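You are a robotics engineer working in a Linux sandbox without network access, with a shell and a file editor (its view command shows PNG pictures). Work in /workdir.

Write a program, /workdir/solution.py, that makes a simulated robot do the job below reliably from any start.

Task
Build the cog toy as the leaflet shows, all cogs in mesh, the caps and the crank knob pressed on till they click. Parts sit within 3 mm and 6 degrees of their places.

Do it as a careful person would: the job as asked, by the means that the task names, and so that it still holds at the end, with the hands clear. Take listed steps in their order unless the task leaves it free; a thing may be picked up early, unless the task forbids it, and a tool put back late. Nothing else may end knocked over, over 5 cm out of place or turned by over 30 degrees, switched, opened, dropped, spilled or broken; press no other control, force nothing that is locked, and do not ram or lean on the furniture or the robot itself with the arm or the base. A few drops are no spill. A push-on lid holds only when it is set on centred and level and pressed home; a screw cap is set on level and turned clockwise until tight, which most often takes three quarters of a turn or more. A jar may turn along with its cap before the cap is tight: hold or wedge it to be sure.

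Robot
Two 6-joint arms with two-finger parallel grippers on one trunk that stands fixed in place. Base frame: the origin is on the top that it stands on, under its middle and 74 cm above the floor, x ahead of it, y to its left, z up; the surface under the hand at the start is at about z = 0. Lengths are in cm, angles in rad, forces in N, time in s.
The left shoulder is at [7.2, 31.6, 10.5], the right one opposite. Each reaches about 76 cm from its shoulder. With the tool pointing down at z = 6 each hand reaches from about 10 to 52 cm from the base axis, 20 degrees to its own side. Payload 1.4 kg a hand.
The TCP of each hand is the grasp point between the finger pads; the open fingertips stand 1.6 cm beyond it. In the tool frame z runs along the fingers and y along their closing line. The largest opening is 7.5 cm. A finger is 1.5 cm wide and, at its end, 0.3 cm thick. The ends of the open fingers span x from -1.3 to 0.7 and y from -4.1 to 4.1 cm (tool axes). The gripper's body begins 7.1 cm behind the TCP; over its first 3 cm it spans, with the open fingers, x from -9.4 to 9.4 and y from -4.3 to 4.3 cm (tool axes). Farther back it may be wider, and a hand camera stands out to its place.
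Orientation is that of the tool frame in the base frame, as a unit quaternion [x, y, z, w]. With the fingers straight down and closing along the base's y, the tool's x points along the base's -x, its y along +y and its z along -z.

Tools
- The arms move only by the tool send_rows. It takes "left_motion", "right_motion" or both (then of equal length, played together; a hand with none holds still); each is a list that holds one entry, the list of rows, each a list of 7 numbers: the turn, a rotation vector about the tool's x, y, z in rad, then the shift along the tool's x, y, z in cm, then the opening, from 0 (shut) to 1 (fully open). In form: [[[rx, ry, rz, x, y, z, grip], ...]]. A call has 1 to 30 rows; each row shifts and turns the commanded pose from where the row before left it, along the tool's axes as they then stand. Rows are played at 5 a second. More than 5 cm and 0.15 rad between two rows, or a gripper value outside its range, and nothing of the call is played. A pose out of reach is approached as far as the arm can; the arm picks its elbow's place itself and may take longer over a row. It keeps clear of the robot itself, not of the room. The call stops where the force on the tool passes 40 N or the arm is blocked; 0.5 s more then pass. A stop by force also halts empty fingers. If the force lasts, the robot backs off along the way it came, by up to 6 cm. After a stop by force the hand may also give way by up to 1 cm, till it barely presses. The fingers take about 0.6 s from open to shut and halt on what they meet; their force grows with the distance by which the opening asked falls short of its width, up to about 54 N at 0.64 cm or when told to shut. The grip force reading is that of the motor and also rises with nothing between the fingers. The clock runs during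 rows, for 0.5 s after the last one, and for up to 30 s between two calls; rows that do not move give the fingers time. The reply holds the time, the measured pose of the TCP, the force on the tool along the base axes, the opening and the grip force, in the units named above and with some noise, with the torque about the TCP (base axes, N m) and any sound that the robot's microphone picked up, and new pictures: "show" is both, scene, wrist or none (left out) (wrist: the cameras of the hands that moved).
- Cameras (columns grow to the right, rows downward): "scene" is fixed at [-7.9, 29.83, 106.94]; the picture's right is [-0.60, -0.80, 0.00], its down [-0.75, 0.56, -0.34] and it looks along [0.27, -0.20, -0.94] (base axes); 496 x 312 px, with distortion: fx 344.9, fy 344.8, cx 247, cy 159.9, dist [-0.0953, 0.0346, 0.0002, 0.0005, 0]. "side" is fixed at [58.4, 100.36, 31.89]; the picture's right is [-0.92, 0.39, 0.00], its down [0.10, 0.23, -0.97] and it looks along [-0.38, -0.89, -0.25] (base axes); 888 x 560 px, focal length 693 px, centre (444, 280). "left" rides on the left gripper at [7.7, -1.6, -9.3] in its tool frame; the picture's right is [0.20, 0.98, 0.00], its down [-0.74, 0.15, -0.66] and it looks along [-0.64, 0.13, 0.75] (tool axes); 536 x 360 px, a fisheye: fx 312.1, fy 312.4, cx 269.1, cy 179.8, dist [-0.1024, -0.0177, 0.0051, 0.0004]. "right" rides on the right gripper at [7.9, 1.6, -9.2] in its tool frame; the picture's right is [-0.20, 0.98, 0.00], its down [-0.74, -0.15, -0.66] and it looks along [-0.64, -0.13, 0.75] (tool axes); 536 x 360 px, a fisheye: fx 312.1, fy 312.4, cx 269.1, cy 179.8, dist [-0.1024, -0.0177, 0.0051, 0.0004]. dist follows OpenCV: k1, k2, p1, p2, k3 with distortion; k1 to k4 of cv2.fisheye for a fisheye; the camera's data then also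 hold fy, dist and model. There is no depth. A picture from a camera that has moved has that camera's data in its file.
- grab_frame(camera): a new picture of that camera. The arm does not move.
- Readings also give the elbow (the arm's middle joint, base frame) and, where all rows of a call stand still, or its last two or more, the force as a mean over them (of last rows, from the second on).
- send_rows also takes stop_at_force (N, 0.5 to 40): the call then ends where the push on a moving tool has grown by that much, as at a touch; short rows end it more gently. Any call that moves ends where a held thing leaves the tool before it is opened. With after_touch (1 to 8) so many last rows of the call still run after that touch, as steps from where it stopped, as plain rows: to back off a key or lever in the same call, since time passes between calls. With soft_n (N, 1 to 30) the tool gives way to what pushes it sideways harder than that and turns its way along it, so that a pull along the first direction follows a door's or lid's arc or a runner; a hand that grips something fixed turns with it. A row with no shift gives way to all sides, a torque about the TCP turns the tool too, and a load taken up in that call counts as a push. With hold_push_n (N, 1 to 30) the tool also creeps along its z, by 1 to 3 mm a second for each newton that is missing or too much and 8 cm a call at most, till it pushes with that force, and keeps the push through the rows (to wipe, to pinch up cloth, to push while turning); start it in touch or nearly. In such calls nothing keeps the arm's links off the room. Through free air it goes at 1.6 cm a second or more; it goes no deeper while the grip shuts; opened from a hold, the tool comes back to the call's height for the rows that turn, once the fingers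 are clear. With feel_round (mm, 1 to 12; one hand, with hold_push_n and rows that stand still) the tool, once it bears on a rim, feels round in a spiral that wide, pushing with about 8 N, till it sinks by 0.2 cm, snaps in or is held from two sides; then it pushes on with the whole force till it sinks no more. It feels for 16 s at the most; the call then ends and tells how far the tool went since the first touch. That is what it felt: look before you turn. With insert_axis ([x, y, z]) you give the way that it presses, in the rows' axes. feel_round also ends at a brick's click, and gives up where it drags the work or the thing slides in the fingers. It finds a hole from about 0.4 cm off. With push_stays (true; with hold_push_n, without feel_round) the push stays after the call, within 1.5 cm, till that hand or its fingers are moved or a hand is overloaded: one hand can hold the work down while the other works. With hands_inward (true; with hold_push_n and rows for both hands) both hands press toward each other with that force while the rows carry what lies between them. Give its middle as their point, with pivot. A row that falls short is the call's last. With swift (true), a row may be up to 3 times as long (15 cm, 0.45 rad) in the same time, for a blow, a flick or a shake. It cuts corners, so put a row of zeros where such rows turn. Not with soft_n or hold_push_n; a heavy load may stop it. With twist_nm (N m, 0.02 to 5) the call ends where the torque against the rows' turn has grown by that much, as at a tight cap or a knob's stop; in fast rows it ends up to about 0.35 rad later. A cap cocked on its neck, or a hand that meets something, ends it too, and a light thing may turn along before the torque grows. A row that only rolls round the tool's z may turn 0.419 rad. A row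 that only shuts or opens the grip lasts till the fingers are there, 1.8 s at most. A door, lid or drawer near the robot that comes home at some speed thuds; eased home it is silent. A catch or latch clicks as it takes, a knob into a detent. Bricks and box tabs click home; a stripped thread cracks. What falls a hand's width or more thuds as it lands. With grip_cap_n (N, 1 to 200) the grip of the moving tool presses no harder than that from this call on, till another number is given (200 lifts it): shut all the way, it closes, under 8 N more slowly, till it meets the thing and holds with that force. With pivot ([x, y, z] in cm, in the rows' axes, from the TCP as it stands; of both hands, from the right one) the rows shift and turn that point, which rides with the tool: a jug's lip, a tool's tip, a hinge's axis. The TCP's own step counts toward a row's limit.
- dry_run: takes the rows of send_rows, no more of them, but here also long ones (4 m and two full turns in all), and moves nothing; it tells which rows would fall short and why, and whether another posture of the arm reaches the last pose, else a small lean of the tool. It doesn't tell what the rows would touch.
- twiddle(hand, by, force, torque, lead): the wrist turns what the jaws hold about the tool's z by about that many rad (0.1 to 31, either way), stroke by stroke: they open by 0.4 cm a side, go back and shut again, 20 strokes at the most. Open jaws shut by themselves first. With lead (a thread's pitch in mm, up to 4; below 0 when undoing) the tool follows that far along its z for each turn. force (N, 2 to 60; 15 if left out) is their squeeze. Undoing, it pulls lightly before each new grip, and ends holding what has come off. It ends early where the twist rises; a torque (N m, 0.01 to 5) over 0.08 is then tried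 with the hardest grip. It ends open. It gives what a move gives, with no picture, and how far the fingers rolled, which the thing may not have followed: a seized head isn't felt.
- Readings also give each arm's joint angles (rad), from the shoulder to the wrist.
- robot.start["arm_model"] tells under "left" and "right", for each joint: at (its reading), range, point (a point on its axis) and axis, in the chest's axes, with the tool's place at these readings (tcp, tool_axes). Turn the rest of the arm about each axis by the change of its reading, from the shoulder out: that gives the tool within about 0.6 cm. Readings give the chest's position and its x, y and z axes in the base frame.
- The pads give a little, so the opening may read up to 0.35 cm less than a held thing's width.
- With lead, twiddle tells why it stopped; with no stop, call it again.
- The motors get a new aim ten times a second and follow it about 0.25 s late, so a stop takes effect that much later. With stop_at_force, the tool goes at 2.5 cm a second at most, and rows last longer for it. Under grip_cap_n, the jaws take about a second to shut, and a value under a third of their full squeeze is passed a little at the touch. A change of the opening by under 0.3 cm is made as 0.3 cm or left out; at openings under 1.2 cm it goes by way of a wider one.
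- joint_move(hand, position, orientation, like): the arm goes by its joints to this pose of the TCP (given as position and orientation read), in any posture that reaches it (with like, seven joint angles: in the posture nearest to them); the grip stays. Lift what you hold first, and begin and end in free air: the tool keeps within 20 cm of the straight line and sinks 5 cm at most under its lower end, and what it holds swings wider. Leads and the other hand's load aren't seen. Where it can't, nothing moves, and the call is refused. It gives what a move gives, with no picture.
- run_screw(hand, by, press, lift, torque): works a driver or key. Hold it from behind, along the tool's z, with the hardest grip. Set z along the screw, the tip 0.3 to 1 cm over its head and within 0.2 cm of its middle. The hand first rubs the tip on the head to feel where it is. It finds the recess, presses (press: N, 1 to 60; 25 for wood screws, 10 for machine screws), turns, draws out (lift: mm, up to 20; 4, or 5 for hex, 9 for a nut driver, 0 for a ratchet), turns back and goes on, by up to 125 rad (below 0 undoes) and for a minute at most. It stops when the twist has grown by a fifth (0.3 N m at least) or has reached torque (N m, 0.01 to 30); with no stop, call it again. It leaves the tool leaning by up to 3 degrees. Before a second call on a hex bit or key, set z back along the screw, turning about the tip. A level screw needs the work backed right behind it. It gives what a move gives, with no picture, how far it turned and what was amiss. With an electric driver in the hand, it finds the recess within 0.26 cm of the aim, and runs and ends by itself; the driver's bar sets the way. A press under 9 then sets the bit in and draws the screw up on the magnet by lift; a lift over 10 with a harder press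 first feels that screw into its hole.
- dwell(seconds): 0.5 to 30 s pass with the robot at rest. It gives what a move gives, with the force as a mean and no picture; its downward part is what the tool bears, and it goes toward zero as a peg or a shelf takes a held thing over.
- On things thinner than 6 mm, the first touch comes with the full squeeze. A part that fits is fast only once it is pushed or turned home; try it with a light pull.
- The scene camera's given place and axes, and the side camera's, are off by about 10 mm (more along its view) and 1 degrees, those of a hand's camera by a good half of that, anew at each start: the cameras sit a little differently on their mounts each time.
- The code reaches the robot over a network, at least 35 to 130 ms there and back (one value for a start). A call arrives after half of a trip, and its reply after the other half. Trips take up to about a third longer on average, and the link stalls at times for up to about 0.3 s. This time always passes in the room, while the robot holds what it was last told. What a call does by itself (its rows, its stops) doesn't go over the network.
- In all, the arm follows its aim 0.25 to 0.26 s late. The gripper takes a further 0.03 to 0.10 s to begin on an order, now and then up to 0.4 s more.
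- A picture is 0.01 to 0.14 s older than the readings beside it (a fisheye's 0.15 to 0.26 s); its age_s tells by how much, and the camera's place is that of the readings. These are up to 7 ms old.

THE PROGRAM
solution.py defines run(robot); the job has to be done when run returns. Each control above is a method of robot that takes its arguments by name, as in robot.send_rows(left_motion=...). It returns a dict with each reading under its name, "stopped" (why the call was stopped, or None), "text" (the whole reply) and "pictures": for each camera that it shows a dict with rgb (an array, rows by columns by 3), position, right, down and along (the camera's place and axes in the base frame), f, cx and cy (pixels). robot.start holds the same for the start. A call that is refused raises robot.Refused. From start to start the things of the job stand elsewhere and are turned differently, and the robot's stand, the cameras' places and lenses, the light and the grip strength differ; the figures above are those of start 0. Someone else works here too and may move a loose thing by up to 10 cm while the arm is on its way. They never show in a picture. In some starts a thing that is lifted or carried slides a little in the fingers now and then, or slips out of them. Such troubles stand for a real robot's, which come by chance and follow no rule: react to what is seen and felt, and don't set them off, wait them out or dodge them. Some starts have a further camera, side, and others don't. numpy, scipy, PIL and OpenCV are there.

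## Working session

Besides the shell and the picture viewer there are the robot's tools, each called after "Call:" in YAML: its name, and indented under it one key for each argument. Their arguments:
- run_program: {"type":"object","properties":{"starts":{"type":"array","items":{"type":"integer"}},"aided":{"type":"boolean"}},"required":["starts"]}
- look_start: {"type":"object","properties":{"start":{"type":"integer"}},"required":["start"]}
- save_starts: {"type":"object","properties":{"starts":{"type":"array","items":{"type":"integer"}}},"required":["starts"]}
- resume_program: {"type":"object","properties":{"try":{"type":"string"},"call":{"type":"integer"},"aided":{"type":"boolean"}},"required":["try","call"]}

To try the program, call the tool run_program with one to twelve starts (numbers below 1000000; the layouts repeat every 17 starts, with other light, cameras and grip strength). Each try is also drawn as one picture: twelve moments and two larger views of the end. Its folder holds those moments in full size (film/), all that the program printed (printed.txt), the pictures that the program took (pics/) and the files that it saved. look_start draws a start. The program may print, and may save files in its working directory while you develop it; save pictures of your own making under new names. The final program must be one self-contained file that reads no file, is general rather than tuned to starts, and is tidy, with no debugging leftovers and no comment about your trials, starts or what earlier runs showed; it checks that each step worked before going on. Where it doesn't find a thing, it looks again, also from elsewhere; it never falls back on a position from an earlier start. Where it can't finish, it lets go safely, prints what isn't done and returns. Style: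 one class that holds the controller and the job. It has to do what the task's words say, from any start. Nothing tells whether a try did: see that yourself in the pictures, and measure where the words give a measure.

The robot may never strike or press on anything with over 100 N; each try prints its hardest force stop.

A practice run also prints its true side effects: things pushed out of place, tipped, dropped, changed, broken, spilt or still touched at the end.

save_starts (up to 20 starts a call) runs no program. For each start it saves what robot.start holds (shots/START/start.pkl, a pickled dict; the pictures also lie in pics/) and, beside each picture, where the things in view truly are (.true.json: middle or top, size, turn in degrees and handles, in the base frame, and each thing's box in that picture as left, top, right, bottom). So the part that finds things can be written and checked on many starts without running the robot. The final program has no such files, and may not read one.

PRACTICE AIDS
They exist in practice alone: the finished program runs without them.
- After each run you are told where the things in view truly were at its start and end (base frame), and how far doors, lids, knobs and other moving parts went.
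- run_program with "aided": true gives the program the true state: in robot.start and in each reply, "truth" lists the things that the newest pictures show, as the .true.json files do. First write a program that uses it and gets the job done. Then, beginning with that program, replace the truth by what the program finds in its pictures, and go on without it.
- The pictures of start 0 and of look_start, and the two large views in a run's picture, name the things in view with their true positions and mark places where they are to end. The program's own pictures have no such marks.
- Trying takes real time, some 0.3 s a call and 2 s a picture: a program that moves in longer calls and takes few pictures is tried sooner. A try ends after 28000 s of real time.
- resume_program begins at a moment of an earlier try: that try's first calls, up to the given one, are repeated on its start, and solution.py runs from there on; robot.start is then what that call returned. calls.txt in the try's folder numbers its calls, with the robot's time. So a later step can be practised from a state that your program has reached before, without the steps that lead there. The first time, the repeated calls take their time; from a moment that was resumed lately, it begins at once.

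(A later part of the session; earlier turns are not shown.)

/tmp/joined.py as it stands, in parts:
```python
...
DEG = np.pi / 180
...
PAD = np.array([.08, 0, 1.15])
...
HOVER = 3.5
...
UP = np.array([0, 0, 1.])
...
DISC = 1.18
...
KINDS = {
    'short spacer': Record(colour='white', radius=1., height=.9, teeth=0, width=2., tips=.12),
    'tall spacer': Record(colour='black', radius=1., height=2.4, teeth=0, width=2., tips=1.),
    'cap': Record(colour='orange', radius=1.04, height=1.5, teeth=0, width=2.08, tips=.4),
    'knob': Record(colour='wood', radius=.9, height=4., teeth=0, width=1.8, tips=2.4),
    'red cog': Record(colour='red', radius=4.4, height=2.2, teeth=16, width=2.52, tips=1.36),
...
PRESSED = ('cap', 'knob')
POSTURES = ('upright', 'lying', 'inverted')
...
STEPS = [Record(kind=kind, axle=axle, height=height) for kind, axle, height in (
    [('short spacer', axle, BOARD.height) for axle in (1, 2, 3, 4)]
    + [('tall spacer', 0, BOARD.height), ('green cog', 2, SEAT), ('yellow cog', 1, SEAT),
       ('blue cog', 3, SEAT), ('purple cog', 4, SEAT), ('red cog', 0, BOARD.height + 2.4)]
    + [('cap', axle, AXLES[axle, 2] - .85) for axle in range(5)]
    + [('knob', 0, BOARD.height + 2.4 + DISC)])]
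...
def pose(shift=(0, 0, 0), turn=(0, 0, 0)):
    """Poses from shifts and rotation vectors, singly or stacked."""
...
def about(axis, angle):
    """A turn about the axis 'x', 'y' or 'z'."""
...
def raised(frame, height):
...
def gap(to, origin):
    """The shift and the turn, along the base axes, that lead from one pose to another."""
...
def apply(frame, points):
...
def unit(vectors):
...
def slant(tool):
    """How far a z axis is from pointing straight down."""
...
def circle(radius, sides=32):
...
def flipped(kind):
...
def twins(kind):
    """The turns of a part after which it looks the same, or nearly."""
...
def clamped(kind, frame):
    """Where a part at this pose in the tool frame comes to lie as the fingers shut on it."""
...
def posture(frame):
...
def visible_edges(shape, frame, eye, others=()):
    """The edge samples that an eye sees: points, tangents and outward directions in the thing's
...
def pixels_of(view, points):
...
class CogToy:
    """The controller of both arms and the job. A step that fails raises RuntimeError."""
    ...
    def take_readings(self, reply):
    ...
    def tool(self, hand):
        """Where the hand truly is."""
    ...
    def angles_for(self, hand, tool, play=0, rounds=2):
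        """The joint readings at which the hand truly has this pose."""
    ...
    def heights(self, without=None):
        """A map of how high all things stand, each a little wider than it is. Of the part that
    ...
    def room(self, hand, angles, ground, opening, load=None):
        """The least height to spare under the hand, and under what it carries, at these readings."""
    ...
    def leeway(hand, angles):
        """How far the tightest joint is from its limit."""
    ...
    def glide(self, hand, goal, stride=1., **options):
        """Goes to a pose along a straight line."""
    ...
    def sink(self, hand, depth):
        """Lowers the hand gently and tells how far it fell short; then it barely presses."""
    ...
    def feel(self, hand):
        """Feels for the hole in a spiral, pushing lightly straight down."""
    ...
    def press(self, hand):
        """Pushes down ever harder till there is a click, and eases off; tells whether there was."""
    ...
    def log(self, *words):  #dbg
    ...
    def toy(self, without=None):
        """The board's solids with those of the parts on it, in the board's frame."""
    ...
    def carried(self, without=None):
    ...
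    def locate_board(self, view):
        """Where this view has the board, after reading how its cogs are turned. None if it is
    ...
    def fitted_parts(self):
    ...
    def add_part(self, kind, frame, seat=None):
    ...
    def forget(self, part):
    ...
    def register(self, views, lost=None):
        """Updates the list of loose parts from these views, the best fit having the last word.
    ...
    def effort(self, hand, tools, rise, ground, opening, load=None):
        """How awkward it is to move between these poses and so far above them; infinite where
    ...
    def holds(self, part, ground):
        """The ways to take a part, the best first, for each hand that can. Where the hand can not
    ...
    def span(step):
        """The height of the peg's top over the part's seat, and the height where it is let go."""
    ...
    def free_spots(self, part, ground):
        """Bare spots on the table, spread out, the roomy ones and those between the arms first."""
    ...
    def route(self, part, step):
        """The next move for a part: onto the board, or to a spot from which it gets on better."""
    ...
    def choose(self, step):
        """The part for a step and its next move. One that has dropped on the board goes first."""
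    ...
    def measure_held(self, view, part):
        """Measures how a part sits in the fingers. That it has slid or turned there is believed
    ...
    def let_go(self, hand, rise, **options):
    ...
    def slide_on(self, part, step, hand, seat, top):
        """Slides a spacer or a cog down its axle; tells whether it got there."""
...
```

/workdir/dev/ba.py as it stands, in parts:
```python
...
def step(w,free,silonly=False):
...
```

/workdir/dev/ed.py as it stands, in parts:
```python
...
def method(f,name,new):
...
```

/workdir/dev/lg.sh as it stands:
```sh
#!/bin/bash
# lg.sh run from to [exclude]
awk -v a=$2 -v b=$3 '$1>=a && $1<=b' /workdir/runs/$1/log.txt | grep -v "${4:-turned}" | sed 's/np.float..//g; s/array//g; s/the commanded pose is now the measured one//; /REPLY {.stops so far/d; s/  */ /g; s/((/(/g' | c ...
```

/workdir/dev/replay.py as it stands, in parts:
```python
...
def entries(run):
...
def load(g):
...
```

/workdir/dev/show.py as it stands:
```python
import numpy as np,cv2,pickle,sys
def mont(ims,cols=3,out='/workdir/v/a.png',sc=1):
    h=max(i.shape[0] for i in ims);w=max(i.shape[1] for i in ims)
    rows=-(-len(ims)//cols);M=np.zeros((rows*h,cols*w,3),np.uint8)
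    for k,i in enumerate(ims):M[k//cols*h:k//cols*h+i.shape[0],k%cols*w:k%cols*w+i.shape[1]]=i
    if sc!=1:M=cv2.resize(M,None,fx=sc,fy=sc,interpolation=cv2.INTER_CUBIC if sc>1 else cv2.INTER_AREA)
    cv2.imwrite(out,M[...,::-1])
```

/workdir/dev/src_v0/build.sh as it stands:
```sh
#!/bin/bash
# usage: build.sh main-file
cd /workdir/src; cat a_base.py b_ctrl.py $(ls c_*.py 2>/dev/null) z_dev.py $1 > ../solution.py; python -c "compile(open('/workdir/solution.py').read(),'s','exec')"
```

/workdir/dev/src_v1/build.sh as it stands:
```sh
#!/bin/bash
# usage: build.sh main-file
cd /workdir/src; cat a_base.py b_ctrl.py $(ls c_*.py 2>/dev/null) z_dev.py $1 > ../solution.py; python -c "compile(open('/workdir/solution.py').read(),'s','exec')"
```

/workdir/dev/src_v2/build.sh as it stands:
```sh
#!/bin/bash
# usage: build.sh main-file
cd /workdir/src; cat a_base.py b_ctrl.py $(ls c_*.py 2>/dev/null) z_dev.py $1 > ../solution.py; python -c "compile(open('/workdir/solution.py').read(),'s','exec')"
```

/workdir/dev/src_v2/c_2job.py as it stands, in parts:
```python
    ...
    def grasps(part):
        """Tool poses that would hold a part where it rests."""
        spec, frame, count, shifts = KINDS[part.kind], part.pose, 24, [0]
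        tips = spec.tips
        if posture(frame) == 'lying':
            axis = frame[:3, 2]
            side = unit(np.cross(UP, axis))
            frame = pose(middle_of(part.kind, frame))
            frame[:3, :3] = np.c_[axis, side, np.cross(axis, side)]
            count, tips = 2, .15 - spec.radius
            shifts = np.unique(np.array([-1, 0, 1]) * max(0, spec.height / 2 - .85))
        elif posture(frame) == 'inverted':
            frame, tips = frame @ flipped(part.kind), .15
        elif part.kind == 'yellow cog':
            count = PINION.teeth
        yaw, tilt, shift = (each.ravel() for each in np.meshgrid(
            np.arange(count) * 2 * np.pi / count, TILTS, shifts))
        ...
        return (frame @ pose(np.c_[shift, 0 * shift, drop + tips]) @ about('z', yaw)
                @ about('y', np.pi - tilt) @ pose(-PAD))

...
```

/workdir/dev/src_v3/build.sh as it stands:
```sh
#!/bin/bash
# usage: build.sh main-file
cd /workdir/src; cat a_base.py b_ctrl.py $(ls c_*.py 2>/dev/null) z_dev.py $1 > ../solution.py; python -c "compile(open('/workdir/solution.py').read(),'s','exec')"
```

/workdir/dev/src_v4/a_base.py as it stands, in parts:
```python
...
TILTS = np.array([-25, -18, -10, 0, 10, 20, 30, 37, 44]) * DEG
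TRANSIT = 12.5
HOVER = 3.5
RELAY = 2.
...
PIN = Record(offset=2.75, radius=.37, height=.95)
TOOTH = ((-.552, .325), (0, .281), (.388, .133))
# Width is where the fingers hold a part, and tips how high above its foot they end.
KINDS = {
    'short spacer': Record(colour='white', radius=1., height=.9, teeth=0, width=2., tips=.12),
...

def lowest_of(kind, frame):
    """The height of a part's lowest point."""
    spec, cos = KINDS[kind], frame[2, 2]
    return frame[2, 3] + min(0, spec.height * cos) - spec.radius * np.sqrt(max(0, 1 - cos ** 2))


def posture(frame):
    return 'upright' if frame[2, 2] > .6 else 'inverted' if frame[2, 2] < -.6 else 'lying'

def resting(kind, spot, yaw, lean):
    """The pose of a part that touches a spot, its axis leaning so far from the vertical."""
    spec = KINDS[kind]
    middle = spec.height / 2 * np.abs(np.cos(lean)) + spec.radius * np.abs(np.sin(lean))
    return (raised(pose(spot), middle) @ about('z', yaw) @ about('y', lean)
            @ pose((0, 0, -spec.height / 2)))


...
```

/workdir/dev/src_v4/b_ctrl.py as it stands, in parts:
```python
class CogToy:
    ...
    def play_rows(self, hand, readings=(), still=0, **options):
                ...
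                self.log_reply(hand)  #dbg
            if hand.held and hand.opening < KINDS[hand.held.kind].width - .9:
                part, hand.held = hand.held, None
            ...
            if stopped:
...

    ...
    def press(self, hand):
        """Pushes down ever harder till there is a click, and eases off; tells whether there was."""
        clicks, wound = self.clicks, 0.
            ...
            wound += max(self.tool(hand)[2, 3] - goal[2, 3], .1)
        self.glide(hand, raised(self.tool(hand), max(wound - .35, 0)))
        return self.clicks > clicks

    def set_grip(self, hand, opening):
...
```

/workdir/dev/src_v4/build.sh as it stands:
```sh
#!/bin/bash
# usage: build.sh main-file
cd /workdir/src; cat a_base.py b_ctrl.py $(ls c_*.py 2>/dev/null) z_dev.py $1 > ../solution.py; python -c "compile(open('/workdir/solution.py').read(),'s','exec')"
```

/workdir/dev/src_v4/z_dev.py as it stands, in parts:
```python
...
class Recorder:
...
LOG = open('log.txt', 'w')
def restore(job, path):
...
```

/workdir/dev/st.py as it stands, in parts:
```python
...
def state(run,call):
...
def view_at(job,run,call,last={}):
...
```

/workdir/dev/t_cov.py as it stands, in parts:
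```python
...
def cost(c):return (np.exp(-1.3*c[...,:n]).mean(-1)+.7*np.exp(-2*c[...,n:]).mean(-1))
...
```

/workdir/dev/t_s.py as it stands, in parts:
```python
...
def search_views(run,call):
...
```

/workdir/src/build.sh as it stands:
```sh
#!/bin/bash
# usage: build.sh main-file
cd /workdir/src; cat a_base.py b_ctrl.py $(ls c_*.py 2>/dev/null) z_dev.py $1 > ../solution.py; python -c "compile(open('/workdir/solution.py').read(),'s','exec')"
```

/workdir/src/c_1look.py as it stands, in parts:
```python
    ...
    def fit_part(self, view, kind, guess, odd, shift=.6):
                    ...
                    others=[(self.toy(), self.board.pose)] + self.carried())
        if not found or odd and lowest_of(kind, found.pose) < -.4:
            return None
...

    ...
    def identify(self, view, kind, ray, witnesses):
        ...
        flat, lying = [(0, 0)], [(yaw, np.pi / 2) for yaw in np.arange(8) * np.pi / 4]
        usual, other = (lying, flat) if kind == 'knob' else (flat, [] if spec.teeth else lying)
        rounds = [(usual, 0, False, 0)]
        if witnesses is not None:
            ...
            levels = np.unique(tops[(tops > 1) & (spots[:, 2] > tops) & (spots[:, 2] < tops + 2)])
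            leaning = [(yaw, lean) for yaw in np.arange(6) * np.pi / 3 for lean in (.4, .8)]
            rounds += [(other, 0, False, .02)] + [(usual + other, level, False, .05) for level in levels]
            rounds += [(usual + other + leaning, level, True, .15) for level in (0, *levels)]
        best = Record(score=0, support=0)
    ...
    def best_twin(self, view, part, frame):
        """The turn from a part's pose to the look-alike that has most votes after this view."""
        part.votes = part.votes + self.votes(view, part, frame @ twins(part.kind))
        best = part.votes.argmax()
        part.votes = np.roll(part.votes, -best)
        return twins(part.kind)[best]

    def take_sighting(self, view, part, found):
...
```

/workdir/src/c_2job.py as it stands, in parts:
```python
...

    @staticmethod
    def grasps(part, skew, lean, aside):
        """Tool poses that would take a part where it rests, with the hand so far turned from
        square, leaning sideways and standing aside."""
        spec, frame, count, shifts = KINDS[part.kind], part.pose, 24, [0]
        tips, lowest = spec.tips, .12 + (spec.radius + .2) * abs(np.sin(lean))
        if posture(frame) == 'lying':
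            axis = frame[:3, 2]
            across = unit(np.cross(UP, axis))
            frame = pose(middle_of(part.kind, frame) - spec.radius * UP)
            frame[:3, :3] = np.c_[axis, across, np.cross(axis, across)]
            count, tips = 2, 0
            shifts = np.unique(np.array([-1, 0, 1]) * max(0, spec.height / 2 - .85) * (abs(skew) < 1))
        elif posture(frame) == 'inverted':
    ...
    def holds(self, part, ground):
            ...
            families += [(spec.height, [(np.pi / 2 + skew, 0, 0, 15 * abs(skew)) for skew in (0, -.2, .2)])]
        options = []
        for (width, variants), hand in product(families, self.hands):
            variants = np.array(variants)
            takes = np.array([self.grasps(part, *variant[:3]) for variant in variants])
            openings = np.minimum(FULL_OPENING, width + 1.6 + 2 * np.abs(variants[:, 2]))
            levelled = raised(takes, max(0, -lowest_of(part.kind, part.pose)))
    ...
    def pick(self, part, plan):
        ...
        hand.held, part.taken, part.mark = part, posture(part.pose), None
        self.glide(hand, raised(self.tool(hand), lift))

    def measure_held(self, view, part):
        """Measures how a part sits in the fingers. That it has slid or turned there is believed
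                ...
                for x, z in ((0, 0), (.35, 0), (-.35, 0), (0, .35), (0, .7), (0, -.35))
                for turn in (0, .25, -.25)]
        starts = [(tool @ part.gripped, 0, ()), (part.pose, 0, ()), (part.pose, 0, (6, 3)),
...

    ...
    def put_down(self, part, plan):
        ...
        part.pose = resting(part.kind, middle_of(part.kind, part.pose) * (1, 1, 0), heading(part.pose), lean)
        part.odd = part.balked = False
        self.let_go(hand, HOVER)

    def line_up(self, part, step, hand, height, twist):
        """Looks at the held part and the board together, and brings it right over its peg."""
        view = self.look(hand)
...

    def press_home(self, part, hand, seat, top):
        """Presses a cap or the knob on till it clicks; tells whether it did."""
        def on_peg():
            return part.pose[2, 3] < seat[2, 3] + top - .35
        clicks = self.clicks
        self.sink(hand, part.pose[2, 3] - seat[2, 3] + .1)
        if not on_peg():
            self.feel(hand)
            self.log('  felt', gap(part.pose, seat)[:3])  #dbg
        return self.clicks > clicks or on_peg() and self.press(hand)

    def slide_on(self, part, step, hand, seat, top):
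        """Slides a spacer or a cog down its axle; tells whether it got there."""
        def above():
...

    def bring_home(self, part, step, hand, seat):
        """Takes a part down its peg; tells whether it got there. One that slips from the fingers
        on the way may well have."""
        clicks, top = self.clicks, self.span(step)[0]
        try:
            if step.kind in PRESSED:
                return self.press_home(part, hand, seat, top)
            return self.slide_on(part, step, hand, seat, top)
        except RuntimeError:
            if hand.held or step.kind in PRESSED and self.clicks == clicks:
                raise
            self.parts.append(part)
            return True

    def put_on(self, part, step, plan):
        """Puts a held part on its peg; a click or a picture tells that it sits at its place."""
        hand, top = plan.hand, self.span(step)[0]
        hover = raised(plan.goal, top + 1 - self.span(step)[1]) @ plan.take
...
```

View /workdir/v/a.png

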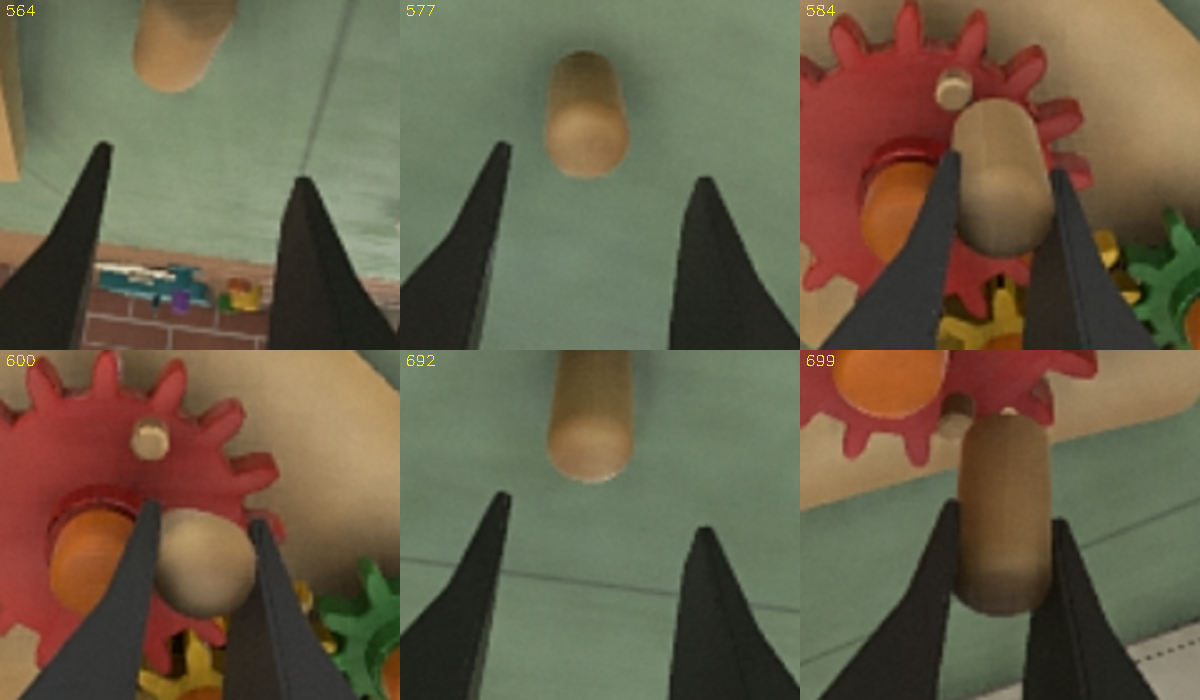

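```bash
cd /workdir; cat > dev/t_press.py <<'E'
import re,glob,sys,numpy as np
rows=[]
for f in sorted(sum((glob.glob(f'/workdir/runs/{p}*/log.txt') for p in sys.argv[1:]),[])):
    L=open(f).read().split('\n');kind=None;cur=None
    for l in L:
        m=re.match(r'(\d+) == (\w+(?: \w+)?) (\d) held.* board .*tilts (\d+) (\d+)',l)
        if m: kind=m.group(2);tilt=m.group(5);cur=None
        elif ' == ' in l: kind=None
        if kind not in('cap','knob'): continue
        if re.match(r'\d+   board ',l): cur=dict(run=f.split('/')[-2],call=int(l.split()[0]),kind=kind,tilt=tilt,sink=None,felt=None,snap=None,down=0.);rows.append(cur)
        if cur is None: continue
        g=re.match(r'\d+   glide \[(.*?)\] miss \[(.*?)\].*F \[(.*?)\]',l)
        if g:
            st,mi=[np.array(x.split(),float) for x in g.groups()[:2]];F=np.array(g.group(3).split(','),float)
            if cur['sink'] is None and abs(st[:2]).max()==0 and st[2]<-.8: cur['sink']=mi[2]-.1
            elif cur['sink'] is not None and st[2]<0 and cur['snap'] in (None,'now'):
                cur['down']+=-st[2]-mi[2]
                if cur['snap']=='now': cur['snap']=F[2]
        if '  felt' in l: cur['felt']=float(l.split(']')[0].split()[-1].strip('['))
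        if "'snap'" in l and cur['snap'] is None: cur['snap']='now'
for k in('cap','knob'):
    ok=[r for r in rows if r['kind']==k and r['snap'] is not None and r['felt'] is None and r['sink'] is not None]
    print(k,len(ok),'sink',np.percentile([r['sink'] for r in ok],(0,5,50,95,100)).round(2),'then',np.percentile([r['down'] for r in ok],(0,5,50,95,100)).round(2))
    for r in rows:
        if r['kind']==k and (r['snap'] is None or r['felt'] is not None) and r['sink'] is not None: print('  ',r['run'],r['call'],'tilt',r['tilt'],'sink',round(r['sink'],2),'felt',r['felt'],'down',round(r['down'],2),'snap',r['snap'])
E
python dev/t_press.py 015 018 019 020
```

```text
cap 101 sink [-0.03  0.    0.11  0.41  1.85] then [0.   0.14 0.24 0.5  1.34]
   019_start3 408 tilt 0 sink 0.49 felt -0.06 down 0.0 snap now
   020_start11 482 tilt 10 sink 0.58 felt -0.04 down 0.0 snap now
   020_start4 307 tilt 0 sink 0.52 felt -0.01 down 0.0 snap now
knob 18 sink [-0.08 -0.08  0.02  0.48  0.51] then [0.22 0.22 0.32 0.77 0.89]
   015_start1 406 tilt 0 sink 0.05 felt None down 1.22 snap None
   015_start2 365 tilt 63 sink 0.85 felt 0.78 down 0.0 snap None
   015_start2 375 tilt 63 sink 0.98 felt None down -0.17 snap None
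   015_start2 397 tilt 64 sink 0.3 felt None down 1.59 snap None
   015_start2 412 tilt 64 sink -0.06 felt None down 2.87 snap None
   015_start2 428 tilt 64 sink 0.19 felt None down 3.25 snap None
   015_start2 445 tilt 64 sink 0.14 felt None down 3.13 snap None
   015_start2 459 tilt 64 sink 0.11 felt None down 2.63 snap None
   020_start5 584 tilt 10 sink 0.6 felt 0.5 down 2.41 snap None
   020_start5 600 tilt 10 sink 0.36 felt None down 2.03 snap None
   020_start5 614 tilt 10 sink 0.28 felt None down 3.5 snap None
   020_start5 632 tilt 10 sink 0.18 felt None down 2.63 snap None
   020_start5 647 tilt 10 sink 0.02 felt None down 2.58 snap None
```

```bash
cd /workdir/dev; cat > t_k.py <<'E'
from st import *
run=sys.argv[1];ims=[]
for arg in sys.argv[2:]:
    a,b=map(int,arg.split(':'))
    job=state(run,a);view=view_at(job,run,b);part=[h.held for h in job.hands if h.held][0]
    job.log=lambda *w: print('   ',*w)
    best=job.measure_held(view,part);board=job.locate_board(view)
    im=cv2.resize(np.uint8(view.rgb),None,fx=5,fy=5,interpolation=cv2.INTER_CUBIC)
    def dots(P,c):
        for p in pixels_of(view,P): cv2.circle(im,tuple(int(x) for x in (p+.5)*5),2,c,-1)
    e=visible_edges(job.models[part.kind],part.pose,view.camera[:3,3]);dots(apply(part.pose,e[0]),(0,255,0))
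    e=visible_edges(job.toy(),board,view.camera[:3,3],job.carried());dots(apply(board,e[0]),(0,255,255))
    print('sigma',np.sqrt(np.diag(best.spread)),'angle',np.arccos(unit(view.camera[:3,3]-part.pose[:3,3])@part.pose[:3,2])/DEG)
    ims.append(im[400:1050,1000:1650])
mont(ims,2)
E
python t_k.py 020_start5 581:584 696:699; python - <<'E'
from replay import *
for i,(n,a,r) in enumerate(entries('020_start5')):
    if i in (588,589,590): print(i,r['time'],r['left_position'],r['left_force'],r['text'][-200:] if i==589 else '')
E
```

```text
      held 0.99 0 25 [-0.04  0.12  0.03  0.01 -0.03 -0.  ]
        purple cog turned -0.0 0.94 106
        green cog turned -0.3 0.88 103
        blue cog turned 0.3 0.91 53
        red cog turned -0.5 0.82 139
      board 0.87 709 [-0.01 -0.08  0.08 -0.   -0.    0.  ] [0.01 0.02 0.02]
sigma [0.04 0.02 0.09 0.01 0.01 0.  ] angle 21.369278246630664
      held 0.93 0 30 [-0.02  0.09  0.03  0.01 -0.01 -0.  ]
        purple cog turned -0.1 0.84 86
        green cog turned -0.4 0.91 106
        yellow cog turned -8.1 0.75 117
        blue cog turned -0.3 0.93 127
        red cog turned -0.1 0.73 172
      board 0.85 902 [-0.31  0.07  0.03  0.    0.    0.03] [0.01 0.02 0.02]
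sigma [0.05 0.03 0.07 0.01 0.01 0.  ] angle 38.91544117071454
588 924.7 [36.93, -2.23, 10.98] [-0.2, -0.4, 0.3] 
589 941.9 [36.75, -2.47, 10.85] [0.4, 0.4, 5.3] t tool went since the first touch: [-0.04, -0.12, -0.03]
chest position: [0.01, 0.01, 10.51]
chest axes: [[1.0, 0.0, 0.0001], [0.0, 1.0, 0.0], [-0.0001, 0.0, 1.0]]
stops so far: 1, the hardest at 41 N
590 944.0 [36.75, -2.36, 10.68] [-3.3, 1.6, 12.4] 
```

View /workdir/v/a.png

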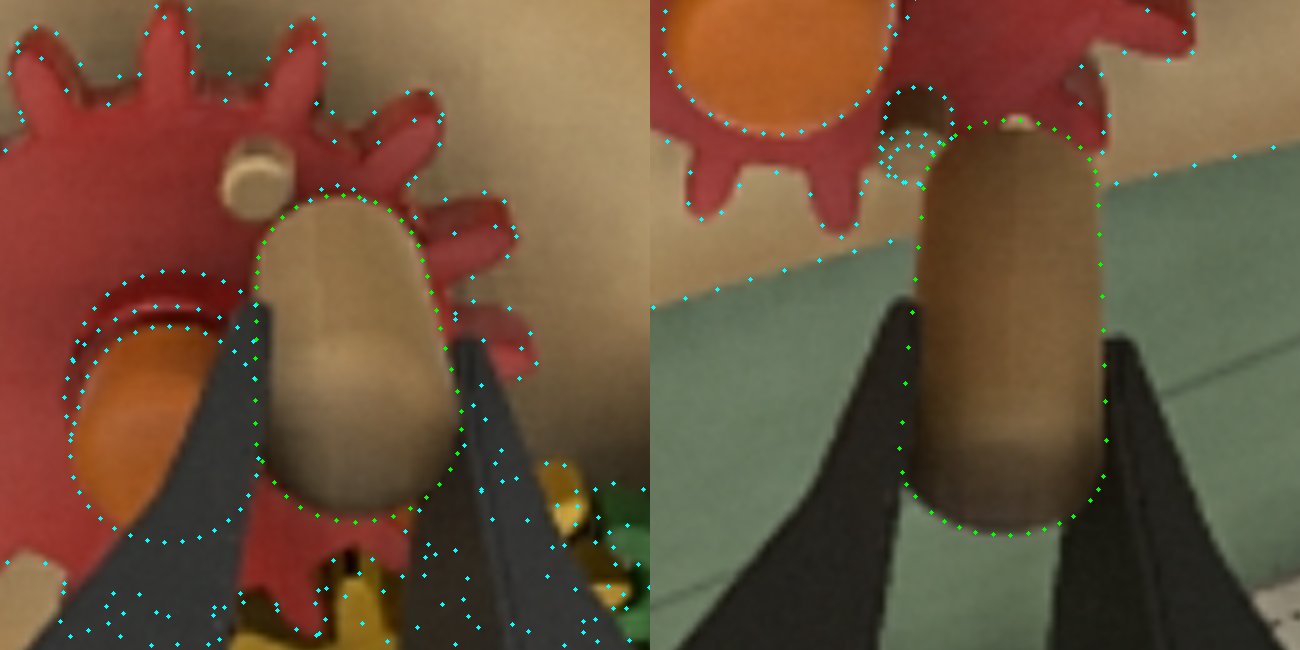

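```bash
cd /workdir; for r in runs/01[589]* runs/020*; do grep -A1 "gripped" $r/log.txt | grep glide | awk -v r=$r '{s=$0; sub(/.*miss \[/,"",s); sub(/\].*/,"",s); split(s,a," "); if (a[3]<-1.1) print r, $0}'; done | sed 's/  */ /g' | cut -c1-130; python - <<'E'
import sys;sys.path.insert(0,'/workdir/dev');from ed import *
sub(L,'''        """The turn from a part's pose to the look-alike that has most votes after this view."""
        part.votes = part.votes + self.votes(view, part, frame @ twins(part.kind))
        best = part.votes.argmax()
        part.votes = np.roll(part.votes, -best)
''','''        """The turn from a part's pose to the look-alike that has most votes after this view.
        Its lead is kept so small that two clear views overturn it."""
        votes = part.votes + self.votes(view, part, frame @ twins(part.kind))
        best = votes.argmax()
        part.votes = np.roll(votes - votes[best], -best).clip(-1.7)
''')
method(J,'press_home','''
    def press_home(self, part, hand, seat, top):
        """Presses a cap or the knob on till it clicks, once it has found its peg."""
        def on_peg():
            return part.pose[2, 3] < seat[2, 3] + top - .6
        clicks = self.clicks
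        self.sink(hand, part.pose[2, 3] - seat[2, 3] + .35)
        if not on_peg():
            self.feel(hand)
            self.log('  felt', gap(part.pose, seat)[:3])  #dbg
        if self.clicks == clicks and on_peg():
            self.press(hand)
''')
method(J,'bring_home','''
    def bring_home(self, part, step, hand, seat):
        """Takes a part down its peg; tells whether it got there. A click settles that, and a
        spacer or a cog that slips from the fingers on the way may well have."""
        clicks, top = self.clicks, self.span(step)[0]
        try:
            if step.kind not in PRESSED:
                return self.slide_on(part, step, hand, seat, top)
            self.press_home(part, hand, seat, top)
        except RuntimeError:
            if self.clicks == clicks if step.kind in PRESSED else hand.held:
                raise
            if not hand.held:
                self.parts.append(part)
            return True
        return self.clicks > clicks
''')
sub(B,'''till there is a click, and eases off; tells whether there was."""''','''till there is a click, and eases off."""''')
sub(B,'''max(wound - .35, 0)))
        return self.clicks > clicks
''','''max(wound - .35, 0)))
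''')
sub(J,"for turn in (0, .25, -.25)]","for turn in (0, .25, -.25, .5, -.5)]")
sub(J,"""        self.glide(hand, raised(self.tool(hand), lift))

""","""        start = self.tool(hand)
        self.glide(hand, raised(start, lift))
        if self.tool(hand)[2, 3] < start[2, 3] + lift - 1.9:
            self.glide(hand, start)
            self.let_go(hand, lift)
            raise RuntimeError(f'the {part.kind} is stuck')

""")
E
```

```text
runs/015_start3 369 glide [0. 0. 3.5] miss [-0.16 -0.21 -1.42] [-0.83 0.89 -0.09] F [-0.5, 1.1, 0.0]
runs/018_start6 235 glide [0. 0. 3.5] miss [-0.28 0.11 -1.25] [0.39 1.39 0.14] F [-0.5, 0.2, -0.1]
runs/018_start6 358 glide [0. 0. 3.5] miss [-0.09 0.05 -1.17] [-0.02 1.08 -0.03] F [-0.2, 0.9, 0.1]
runs/019_start0 86 glide [0. 0. 3.5] miss [-0.37 -0.22 -1.21] [-0.68 1.03 -0.02] F [0.0, 0.0, 0.6]
runs/019_start8 472 glide [0. 0. 3.5] miss [-0.77 -0.37 -1.43] [-1.6 2.63 0.18] F [0.0, -0.1, -0.9]
runs/020_start4 402 glide [0. 0. 3.5] miss [-1.78 -1. -2.83] [-3.15 6.35 -0.5 ] F [0.5, -0.6, 0.2]
runs/020_start5 347 glide [0. 0. 3.5] miss [ 0.35 -0.08 -2.3 ] [ 2.25 1.06 -0.15] F [-0.2, 0.2, -6.8]
```

```bash
cd /workdir; dev/lg.sh 020_start4 381 412 "turned" 170; python - <<'E'
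import sys;sys.path.insert(0,'/workdir/dev')
from replay import *
for i,(n,a,r) in enumerate(entries('020_start4')):
    if i in (400,401,402,403,404) and n!='dry_run': print(i,r['time'],r['right_position'],r['right_joint angles'],r['left_position'],len(list(a.values())[0][0]))
E
```

```text
381 INJECT cap [29.82, -18.99, 9.45]
381 REPLY {'stopped': 'injected: the held thing left the tool'} opening 0.0
383 TROUBLE the cap slipped out of the fingers
383 == search cap
385 travel right [ 25.61 -20.68 14. ] way 1 rows 2 3.75 1.2
387 travel right [ 27.4 -13.98 14. ] way 1 rows 13 5.36 1.2
389 travel right [ 32.3 -22.47 14. ] way 1 rows 25 5.48 1.2
390 seat [1. 1. 1.] [0. 0. 0.]
390 new cap [ 29.33 -14.11 4.22] upright 0.86 True
390 seen [ 29.33 -14.11 4.22] upright True 0.86 0.71
390 seen [ 29.09 -14.63 4.81] lying True 0.92 0.77
390 seen [ 29.26 -14.15 5.06] lying False 0.89 0.84
390 == cap 3 free ([ 29.28, -14.9 , 5.06]), 'lying', (55.1)) right [20.62 9.85 1.04] open 7.5 lean -0.0 tilts 10 10
391 travel right [ 31.52 -14.21 9.33] way 1 rows 5 1.53 1.2
392 hover (0.39), 73, ([ 0.1 , -0.51, -0.07, -0. , -0. , -0.02]), ([0.01, 0.06, 0.08])) [ 0.27 -0.27]
392 new cap [ 29.43 -14.72 4.8 ] upright 0.95 True
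392 seen [ 29.43 -14.72 4.8 ] upright True 0.95 0.8
392 seen [44.15 15.46 0.77] upright False 1.0 1.0
392 == cap 3 free ([ 29.51, -14.21, 4.26]), 'upright', (5.3)) right [ 19.5 -40.5 0. ] open 3.7 lean -0.59 tilts 36 25
394 travel right [ 28.85 -15.37 9.48] way 1 rows 8 0.94 0.79
395 hover (0.9), 31, ([-0.16, 0.07, -0.12, 0.03, 0.03, 0.23]), ([0.02, 0.16, 0.16])) [ 0.47 -0.47]
396 glide [ 0.08 -0.11 -2.66] miss [-0.03 0.14 0.22] [-0.02 -0.49 0.38] F [-0.1, 0.5, 0.9]
397 glide [ 0.03 -0.14 -1.02] miss [0.61 0.36 0.9 ] [ 1.16 -2.34 0.24] F [-0.2, 0.1, 1.6]
398 glide [-0.61 -0.36 -0.9 ] miss [0.65 0.36 0.81] [ 0.98 -2.01 0.49] F [-2.0, -0.6, 4.2]
399 glide [-0.65 -0.36 -0.81] miss [0.61 0.38 0.76] [ 0.95 -1.87 0.27] F [-1.6, -1.2, 5.7]
400 glide [-0.61 -0.38 -0.76] miss [0.6 0.32 0.75] [ 0.89 -2.06 0.21] F [0.9, -0.1, 7.4]
401 gripped 1.94
402 glide [0. 0. 3.5] miss [-1.78 -1. -2.83] [-3.15 6.35 -0.5 ] F [0.5, -0.6, 0.2]
402 == cap 3 held ([ 27.58, -14.98, 4.97]), 'upright', (2.9)) right [ 19.5 -40.5 0. ] open 1.9 lean -0.5 tilts 31 25
403 travel right [ 19.5 -41. 5.79] way 2 rows 34 1.11 0.03
405 held 0.63 3 25 [ 0.77 0.1 0.16 -0. -0.05 -0. ]
406 glide [ 0.25 -0.88 -3.21] miss [-0.09 0.04 0.64] [ 0.17 0.69 -0.99] F [0.1, -0.2, 3.9]
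407 glide [ 0. 0. -1.54] miss [0.07 0.03 1.38] [ 0.96 -0.32 -0.74] F [-1.2, -4.0, 12.6]
408 glide [0. 0. 1.03] miss [-0.03 0.1 -0.94] [0.17 0.15 0.03] F [0.9, -1.8, 4.8]
410 glide [0. 0. 3.5] miss [-0.07 -0.03 -0.53] [0.2 0.28 0.04] F [0.4, 0.7, 0.1]
410 == cap 3 free ([ 19.48, -40.3 , 0. ]), 'upright', (0.6)) right board open 3.7 lean 0.0 tilts 0 0
412 travel right [ 19.51 -40.37 5.5 ] way 1 rows 6 1.72 1.2
400 625.6 [29.79, -15.69, 6.02] [0.515, -0.506, 0.0, 2.632, 0.44, 1.283, -1.911] [18.57, 41.28, 13.95] 3
401 626.5 [29.4, -15.89, 5.51] [0.517, -0.497, 0.0, 2.632, 0.461, 1.285, -1.908] [18.57, 41.28, 13.95] 1
402 628.1 [27.59, -16.96, 6.23] [0.515, -0.506, 0.0, 2.541, 0.681, 1.283, -1.895] [18.57, 41.28, 13.95] 5
404 633.6 [23.47, -33.98, 6.73] [-0.295, -0.176, 0.0, 2.213, 1.124, 1.344, -0.613] [18.57, 41.27, 13.95] 19
```

```bash
cd /workdir; python - <<'E'
import sys;sys.path.insert(0,'/workdir/dev');from ed import *
sub(J,"        if self.tool(hand)[2, 3] < start[2, 3] + lift - 1.9:","        if self.tool(hand)[2, 3] < start[2, 3] + lift - 1.5 and self.reply[hand.name + '_force'][2] < -4:")
method(A,'lowest_of','''
def lowest_of(kind, frame):
    """The height of a part's lowest point."""
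    spec, cos = KINDS[kind], frame[..., 2, 2].clip(-1, 1)
    rims = ((0, spec.radius), (DISC * bool(spec.teeth), spec.radius), (spec.height, spec.width / 2))
    return frame[..., 2, 3] + np.min([z * cos - radius * np.sqrt(1 - cos ** 2) for z, radius in rims], 0)
''')
method(A,'resting','''
def resting(kind, spot, yaw, lean):
    """The pose of a part that stands over a spot, its axis leaning so far from the vertical."""
    frame = about('z', yaw) @ about('y', lean) @ pose((0, 0, -KINDS[kind].height / 2))
    return pose(spot) @ raised(frame, -lowest_of(kind, frame))
''')
sub(A,"TOOTH = ((-.552, .325), (0, .281), (.388, .133))\n","TOOTH = ((-.552, .325), (0, .281), (.388, .133))\nTHREE_TEETH = 3.6\n")
sub(B,"hand.opening < KINDS[hand.held.kind].width - .9:","hand.opening < min(KINDS[hand.held.kind].width, THREE_TEETH) - .9:")
sub(L,"""        usual, other = (lying, flat) if kind == 'knob' else (flat, [] if spec.teeth else lying)
""","""        usual, other = (lying, flat) if kind == 'knob' else (flat, [(0, np.pi)] if spec.teeth else lying)
""")
sub(L,"""            leaning = [(yaw, lean) for yaw in np.arange(6) * np.pi / 3 for lean in (.4, .8)]
""","""            leaning = product(np.arange(6) * np.pi / 3, (.4, .8, 1.5, 2.7) if spec.teeth else (.6,))
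            anyhow = [*usual, *other, *leaning]
""")
sub(L,"[(usual + other + leaning, level, True, .15) for level in (0, *levels)]","[(anyhow, level, True, .15) for level in (0, *levels)]")
sub(J,"""    @staticmethod
    def grasps(part, skew, lean, aside):""",'''    @staticmethod
    def rim_grasps(part, _skew, _lean, aside):
        """Tool poses that would take an upturned cog by three teeth, the hand leaning outward."""
        spec = KINDS[part.kind]
        pitch = 2 * np.pi / spec.teeth
        yaw, tilt = (each.ravel() for each in np.meshgrid(np.arange(spec.teeth) * pitch, RIM_TILTS))
        out = np.outer(np.where(tilt > 0, -1, 1), (spec.radius * np.cos(pitch) + .2, 0, 0))
        return (part.pose @ flipped(part.kind) @ about('z', yaw) @ pose(out + (spec.height - .85) * UP)
                @ about('y', np.pi - tilt) @ pose((0, aside, 0) - PAD))

    @staticmethod
    def grasps(part, skew, lean, aside):''')
sub(A,"TRANSIT = 12.5\n","RIM_TILTS = np.array([-20, -10, 0, 44, 48]) * DEG\nTRANSIT = 12.5\n")
sub(J,"""        options = []
        for (width, variants), hand in product(families, self.hands):
            variants = np.array(variants)
            takes = np.array([self.grasps(part, *variant[:3]) for variant in variants])
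""","""        by_rim, options = spec.teeth and posture(part.pose) != 'upright', []
        for (width, variants), hand in product([(THREE_TEETH, plain[:1])] if by_rim else families, self.hands):
            variants = np.array(variants)
            takes = np.array([self.rim_grasps(part) if by_rim else self.grasps(part, *variant[:3])
                              for variant in variants])
""")
sub(J,"def rim_grasps(part, _skew, _lean, aside):","def rim_grasps(part):")
sub(J,"@ about('y', np.pi - tilt) @ pose((0, aside, 0) - PAD))","@ about('y', np.pi - tilt) @ pose(-PAD))")
method(J,'rests','''
    @staticmethod
    def rests(part, spots, how, leaning=True):
        """Poses over each spot from which a part would come to rest in this posture. A cog is
        not left on its edge but so far past it that it falls upright."""
        spec, stage = KINDS[part.kind], POSTURES.index(how)
        tipping, drop = np.arctan2(spec.radius, spec.height / 2), 0
        leans = np.array([0, .33, .44] if leaning else [0]) * (np.pi / 2 - tipping if stage else tipping)
        if spec.teeth and how == 'lying':
            leans, drop = np.array([-22, -26]) * DEG, max(0, 8.4 - 2 * spec.radius)
        lean, yaw = (each.ravel() for each in np.meshgrid(leans, np.arange(12) * np.pi / 6))
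        return resting(part.kind, spots[:, None] + drop * UP, yaw, lean + stage * np.pi / 2)
''')
sub(J,"""        part.odd = part.balked = False
        self.let_go(hand, HOVER)
""","""        part.odd = part.balked = False
        self.let_go(hand, HOVER)
        if KINDS[part.kind].teeth and posture(part.pose) == 'lying':
            self.forget(part)
""")
E
cd dev; cat > t_inv.py <<'E'
from t_s import *
for arg in sys.argv[1:]:
    run,call=arg.split(':');job,views,tr=search_views(run,int(call));step=STEPS[len(job.fitted_parts())]
    job.log=lambda *w: print('   ',*w)
    t=time.time();job.register(views[:3],step.kind);print(time.time()-t)
    part,plan=job.choose(step)
    print(plan.cost,plan.hand.name,plan.goal[:3,3],slant(-plan.goal)/DEG,slant(part.pose@plan.take)/DEG,slant(plan.goal@plan.take)/DEG,(plan.goal@plan.take)[:3,3],time.time()-t)
    job.log=lambda *w:None
    job.forget(part)
    for kind in ('green cog','blue cog','yellow cog','red cog'):
        out=[]
        for spot in job.free_spots(part,job.heights())[:8]:
            p=job.add_part(kind,resting(kind,spot,.3,np.pi));st=next(s for s in STEPS if s.kind==kind)
            pl=job.route(p,st);job.parts.pop()
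            out.append(f'{spot[:2].round().tolist()} {pl.cost:.0f}'+(f' {slant(-pl.goal)/DEG:.0f}' if np.isfinite(pl.cost) else ''))
        print(kind,*out,sep='; ')
E
python t_inv.py 020_start7:219 020_start1:261
```

```text
      new green cog [31.21 -7.3   3.06] inverted 0.9 False
      seen [31.21 -7.3   3.06] inverted False 0.9 0.85
      seen [31.19 -7.46  3.06] inverted False 0.96 0.91
      seen [31.25 -7.41  3.03] inverted False 0.96 0.91
0.44831228256225586
80.00593807172892 right [24.   27.48  5.29] 67.99999999999999 20.021966674165945 104.71557994304919 [26.87 26.94  6.08] 0.5596616268157959
green cog; [20.0, 46.0] 79 68; [21.0, 36.0] 79 68; [24.0, 28.0] 79 68; [27.0, 42.0] 79 68; [30.0, 34.0] 79 68; [34.0, -26.0] 80 68; [34.0, 45.0] 79 68; [38.0, 28.0] 79 68
blue cog; [20.0, 46.0] 92 180; [21.0, 36.0] 92 180; [24.0, 28.0] 92 180; [27.0, 42.0] 92 180; [30.0, 34.0] 92 180; [34.0, -26.0] 95 180; [34.0, 45.0] 92 180; [38.0, 28.0] 92 180
yellow cog; [20.0, 46.0] 92 180; [21.0, 36.0] 92 180; [24.0, 28.0] 92 180; [27.0, 42.0] 92 180; [30.0, 34.0] 92 180; [34.0, -26.0] 93 180; [34.0, 45.0] 92 180; [38.0, 28.0] 92 180
red cog; [20.0, 46.0] 92 180; [21.0, 36.0] 92 180; [24.0, 28.0] 92 180; [27.0, 42.0] 92 180; [30.0, 34.0] 92 180; [34.0, -26.0] 96 180; [34.0, 45.0] 92 180; [38.0, 28.0] 92 180
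      new blue cog [ 23.14 -19.02   3.07] inverted 0.91 False
      seen [ 23.14 -19.02   3.07] inverted False 0.91 0.86
      seen [ 23.08 -18.95   3.05] inverted False 0.93 0.88
      seen [ 23.02 -18.99   3.08] inverted False 0.95 0.9
0.4404456615447998
92.60816926617946 right [12.   9.   2.2] 180.0 0.06047847880535907 0.0 [15.22  9.    2.5 ] 0.7204315662384033
green cog; [12.0, 9.0] 92 180; [20.0, 14.0] 78 68; [10.0, -8.0] 92 180; [22.0, 21.0] 77 68; [22.0, 30.0] 77 68; [26.0, 38.0] 77 68; [28.0, 15.0] 78 68; [30.0, 24.0] 77 68
blue cog; [12.0, 9.0] 92 180; [20.0, 14.0] 92 180; [10.0, -8.0] 93 180; [22.0, 21.0] 92 180; [22.0, 30.0] 92 180; [26.0, 38.0] 92 180; [28.0, 15.0] 92 180; [30.0, 24.0] 92 180
yellow cog; [12.0, 9.0] 92 180; [20.0, 14.0] 92 180; [10.0, -8.0] 92 180; [22.0, 21.0] 92 180; [22.0, 30.0] 92 180; [26.0, 38.0] 92 180; [28.0, 15.0] 92 180; [30.0, 24.0] 92 180
red cog; [12.0, 9.0] 92 180; [20.0, 14.0] 92 180; [10.0, -8.0] 92 180; [22.0, 21.0] 92 180; [22.0, 30.0] 92 180; [26.0, 38.0] 92 180; [28.0, 15.0] 106 180; [30.0, 24.0] 93 180
```

```bash
cd /workdir/dev; cat > t_inv2.py <<'E'
from t_s import *
job=state('020_start7',219);kind=sys.argv[1]
g=job.heights()
for spot in ([24,28,0],[30,34,0],[34,-26,0]):
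  p=job.add_part(kind,resting(kind,np.array(spot,float),.3,np.pi));g=job.heights(without=p)
  for o in job.holds(p,g):
    sl=(slant(p.pose@o.takes)/DEG).round();print(spot,o.hand.name,{int(s):round(o.cost[sl==s].min(),1) for s in set(sl)})
    goals=job.rests(p,job.free_spots(p,g),'lying').reshape(-1,4,4)
    for take,s in zip(o.takes,sl):
        if s>40:
            tools=goals@inv(clamped(kind,inv(take)));k=slant(tools)<75*DEG
            c=job.effort(o.hand,tools[k],HOVER,g,4.6)
            a=job.angles_for(o.hand,tools[k]);ok=job.leeway(o.hand,a)>3*DEG
            print('    ',s,k.sum(),ok.sum(),np.isfinite(c).sum(),ok.any() and job.room(o.hand,a[ok],g,4.6).max())
  job.parts.pop()
E
python t_inv2.py "blue cog" | head -40
```

```text
[24, 28, 0] left {0: np.float64(0.0), 10: np.float64(0.1), 44: np.float64(3.0), 48: np.float64(3.6), 20: np.float64(0.5)}
     44.0 0 0 0 False
     48.0 0 0 0 False
     44.0 0 0 0 False
     44.0 0 0 0 False
     48.0 0 0 0 False
[24, 28, 0] right {48: np.float64(2.6), 44: np.float64(2.2)}
     44.0 0 0 0 False
     44.0 0 0 0 False
     48.0 0 0 0 False
     48.0 0 0 0 False
[30, 34, 0] left {0: np.float64(0.0), 10: np.float64(0.1), 44: np.float64(2.7), 48: np.float64(3.2), 20: np.float64(0.6)}
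     44.0 0 0 0 False
     44.0 0 0 0 False
     48.0 0 0 0 False
     48.0 0 0 0 False
     44.0 0 0 0 False
     44.0 0 0 0 False
     48.0 0 0 0 False
[30, 34, 0] right {48: np.float64(2.9)}
     48.0 0 0 0 False
     48.0 0 0 0 False
[34, -26, 0] left {48: np.float64(2.7), 44: np.float64(2.2)}
     44.0 0 0 0 False
     44.0 0 0 0 False
     48.0 0 0 0 False
     44.0 0 0 0 False
[34, -26, 0] right {0: np.float64(0.0), 10: np.float64(0.2), 44: np.float64(2.7), 48: np.float64(3.3), 20: np.float64(0.6)}
     44.0 0 0 0 False
     44.0 0 0 0 False
     44.0 0 0 0 False
     44.0 0 0 0 False
     48.0 0 0 0 False
     48.0 0 0 0 False
     48.0 0 0 0 False
```

```bash
cd /workdir; python - <<'E'
import sys;sys.path.insert(0,'/workdir/dev');from ed import *
method(J,'rests','''
    @staticmethod
    def rests(part, spots, how, leaning=True):
        """Poses over each spot from which a part would come to rest in this posture. A cog is
        not left on its edge but so far past it that it falls upright."""
        spec, stage, yaws = KINDS[part.kind], POSTURES.index(how), np.arange(12) * np.pi / 6
        if spec.teeth and how == 'lying':
            frames = resting(part.kind, spots[:, None] + max(0, 8.6 - 2 * spec.radius) * UP, yaws, 66 * DEG)
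            return (frames[:, :, None] @ twins(part.kind)).reshape(len(spots), -1, 4, 4)
        tipping = np.arctan2(spec.radius, spec.height / 2)
        leans = np.array([0, .33, .44] if leaning else [0]) * (np.pi / 2 - tipping if stage else tipping)
        lean, yaw = (each.ravel() for each in np.meshgrid(leans, yaws))
        return resting(part.kind, spots[:, None], yaw, lean + stage * np.pi / 2)
''')
E
cd dev; python t_inv.py 020_start7:219 020_start1:261 | grep -v "seen\|new"
```

```text
0.46366000175476074
76.8293976685754 right [ 31.5  -19.     5.45] 65.99999999999999 47.955106778377065 65.99999999999997 [ 31.5  -20.35   8.52] 0.5940606594085693
green cog; [20.0, 46.0] 80 66; [21.0, 36.0] 77 66; [24.0, 28.0] 77 66; [27.0, 42.0] 80 66; [30.0, 34.0] 79 66; [34.0, -26.0] 78 66; [34.0, 45.0] 79 66; [38.0, 28.0] 78 66
blue cog; [20.0, 46.0] 80 66; [21.0, 36.0] 76 66; [24.0, 28.0] 76 66; [27.0, 42.0] 79 66; [30.0, 34.0] 77 66; [34.0, -26.0] 77 66; [34.0, 45.0] 79 66; [38.0, 28.0] 76 66
yellow cog; [20.0, 46.0] 79 66; [21.0, 36.0] 76 66; [24.0, 28.0] 76 66; [27.0, 42.0] 79 66; [30.0, 34.0] 77 66; [34.0, -26.0] 77 66; [34.0, 45.0] 79 66; [38.0, 28.0] 76 66
red cog; [20.0, 46.0] 79 66; [21.0, 36.0] 76 66; [24.0, 28.0] 76 66; [27.0, 42.0] 79 66; [30.0, 34.0] 76 66; [34.0, -26.0] 77 66; [34.0, 45.0] 78 66; [38.0, 28.0] 76 66
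0.4491751194000244
78.19939075187307 right [43.5  -7.    4.91] 65.99999999999999 47.960990434287005 65.99999999999997 [43.5  -8.59  8.52] 0.6414825916290283
green cog; [12.0, 9.0] 77 66; [20.0, 14.0] 78 66; [10.0, -8.0] 79 66; [22.0, 21.0] 77 66; [22.0, 30.0] 77 66; [26.0, 38.0] 80 66; [28.0, 15.0] 78 66; [30.0, 24.0] 77 66
blue cog; [12.0, 9.0] 78 66; [20.0, 14.0] 77 66; [10.0, -8.0] 78 66; [22.0, 21.0] 77 66; [22.0, 30.0] 77 66; [26.0, 38.0] 79 66; [28.0, 15.0] 77 66; [30.0, 24.0] 77 66
yellow cog; [12.0, 9.0] 77 66; [20.0, 14.0] 77 66; [10.0, -8.0] 79 66; [22.0, 21.0] 77 66; [22.0, 30.0] 77 66; [26.0, 38.0] 79 66; [28.0, 15.0] 77 66; [30.0, 24.0] 77 66
red cog; [12.0, 9.0] 77 66; [20.0, 14.0] 77 66; [10.0, -8.0] 79 66; [22.0, 21.0] 77 66; [22.0, 30.0] 77 66; [26.0, 38.0] 78 66; [28.0, 15.0] 77 66; [30.0, 24.0] 77 66
```

```bash
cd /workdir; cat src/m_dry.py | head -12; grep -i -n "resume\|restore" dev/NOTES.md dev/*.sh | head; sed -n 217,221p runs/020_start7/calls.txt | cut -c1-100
```

```text
def run(robot):
    job = CogToy(Recorder(robot))
    for hand in job.hands:
        job.travel(hand, job.stance(hand, -45, 19), True)
    out, rng = [], np.random.default_rng(1)
    for hand in job.hands:
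        for opening, count in ((3.4, 800), (7.5, 400)):
            job.set_grip(hand, opening)
            n = 0
            while n < count:
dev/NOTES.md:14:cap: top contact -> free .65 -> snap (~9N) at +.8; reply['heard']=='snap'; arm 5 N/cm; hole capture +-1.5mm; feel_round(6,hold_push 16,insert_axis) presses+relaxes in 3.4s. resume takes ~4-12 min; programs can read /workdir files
217 340.4 s send_rows
218 341.8 s dwell
219 342.7 s send_rows
220 343.8 s send_rows
221 343.9 s dry_run
```

```bash
cd /workdir; cat > src/m_resume.py <<'E'


def run(robot):
    import json, glob
    run, call, steps = json.load(open('/workdir/dev/resume.json'))
    folder = glob.glob(f'/workdir/runs/{run}')[0]
    first = _pickle.load(open(folder + '/replies.pkl', 'rb'))[2]
    recorder = Recorder(robot)
    recorder.start = {**first, **robot.start}
    job = CogToy(recorder)
    restore(job, f'{folder}/state_{call}.pkl')
    job.take_readings(robot.start)
    del STEPS[len(job.fitted_parts()) + steps:]
    job.run()
    LOG.flush()
    print('; '.join(line.strip().replace('TROUBLE ', '')[:60] for line in open('log.txt') if 'TROUBLE' in line)[:500])
E
echo '["020_start7",219,1]' > dev/resume.json; src/build.sh m_resume.py
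```

```text
(no output)
```

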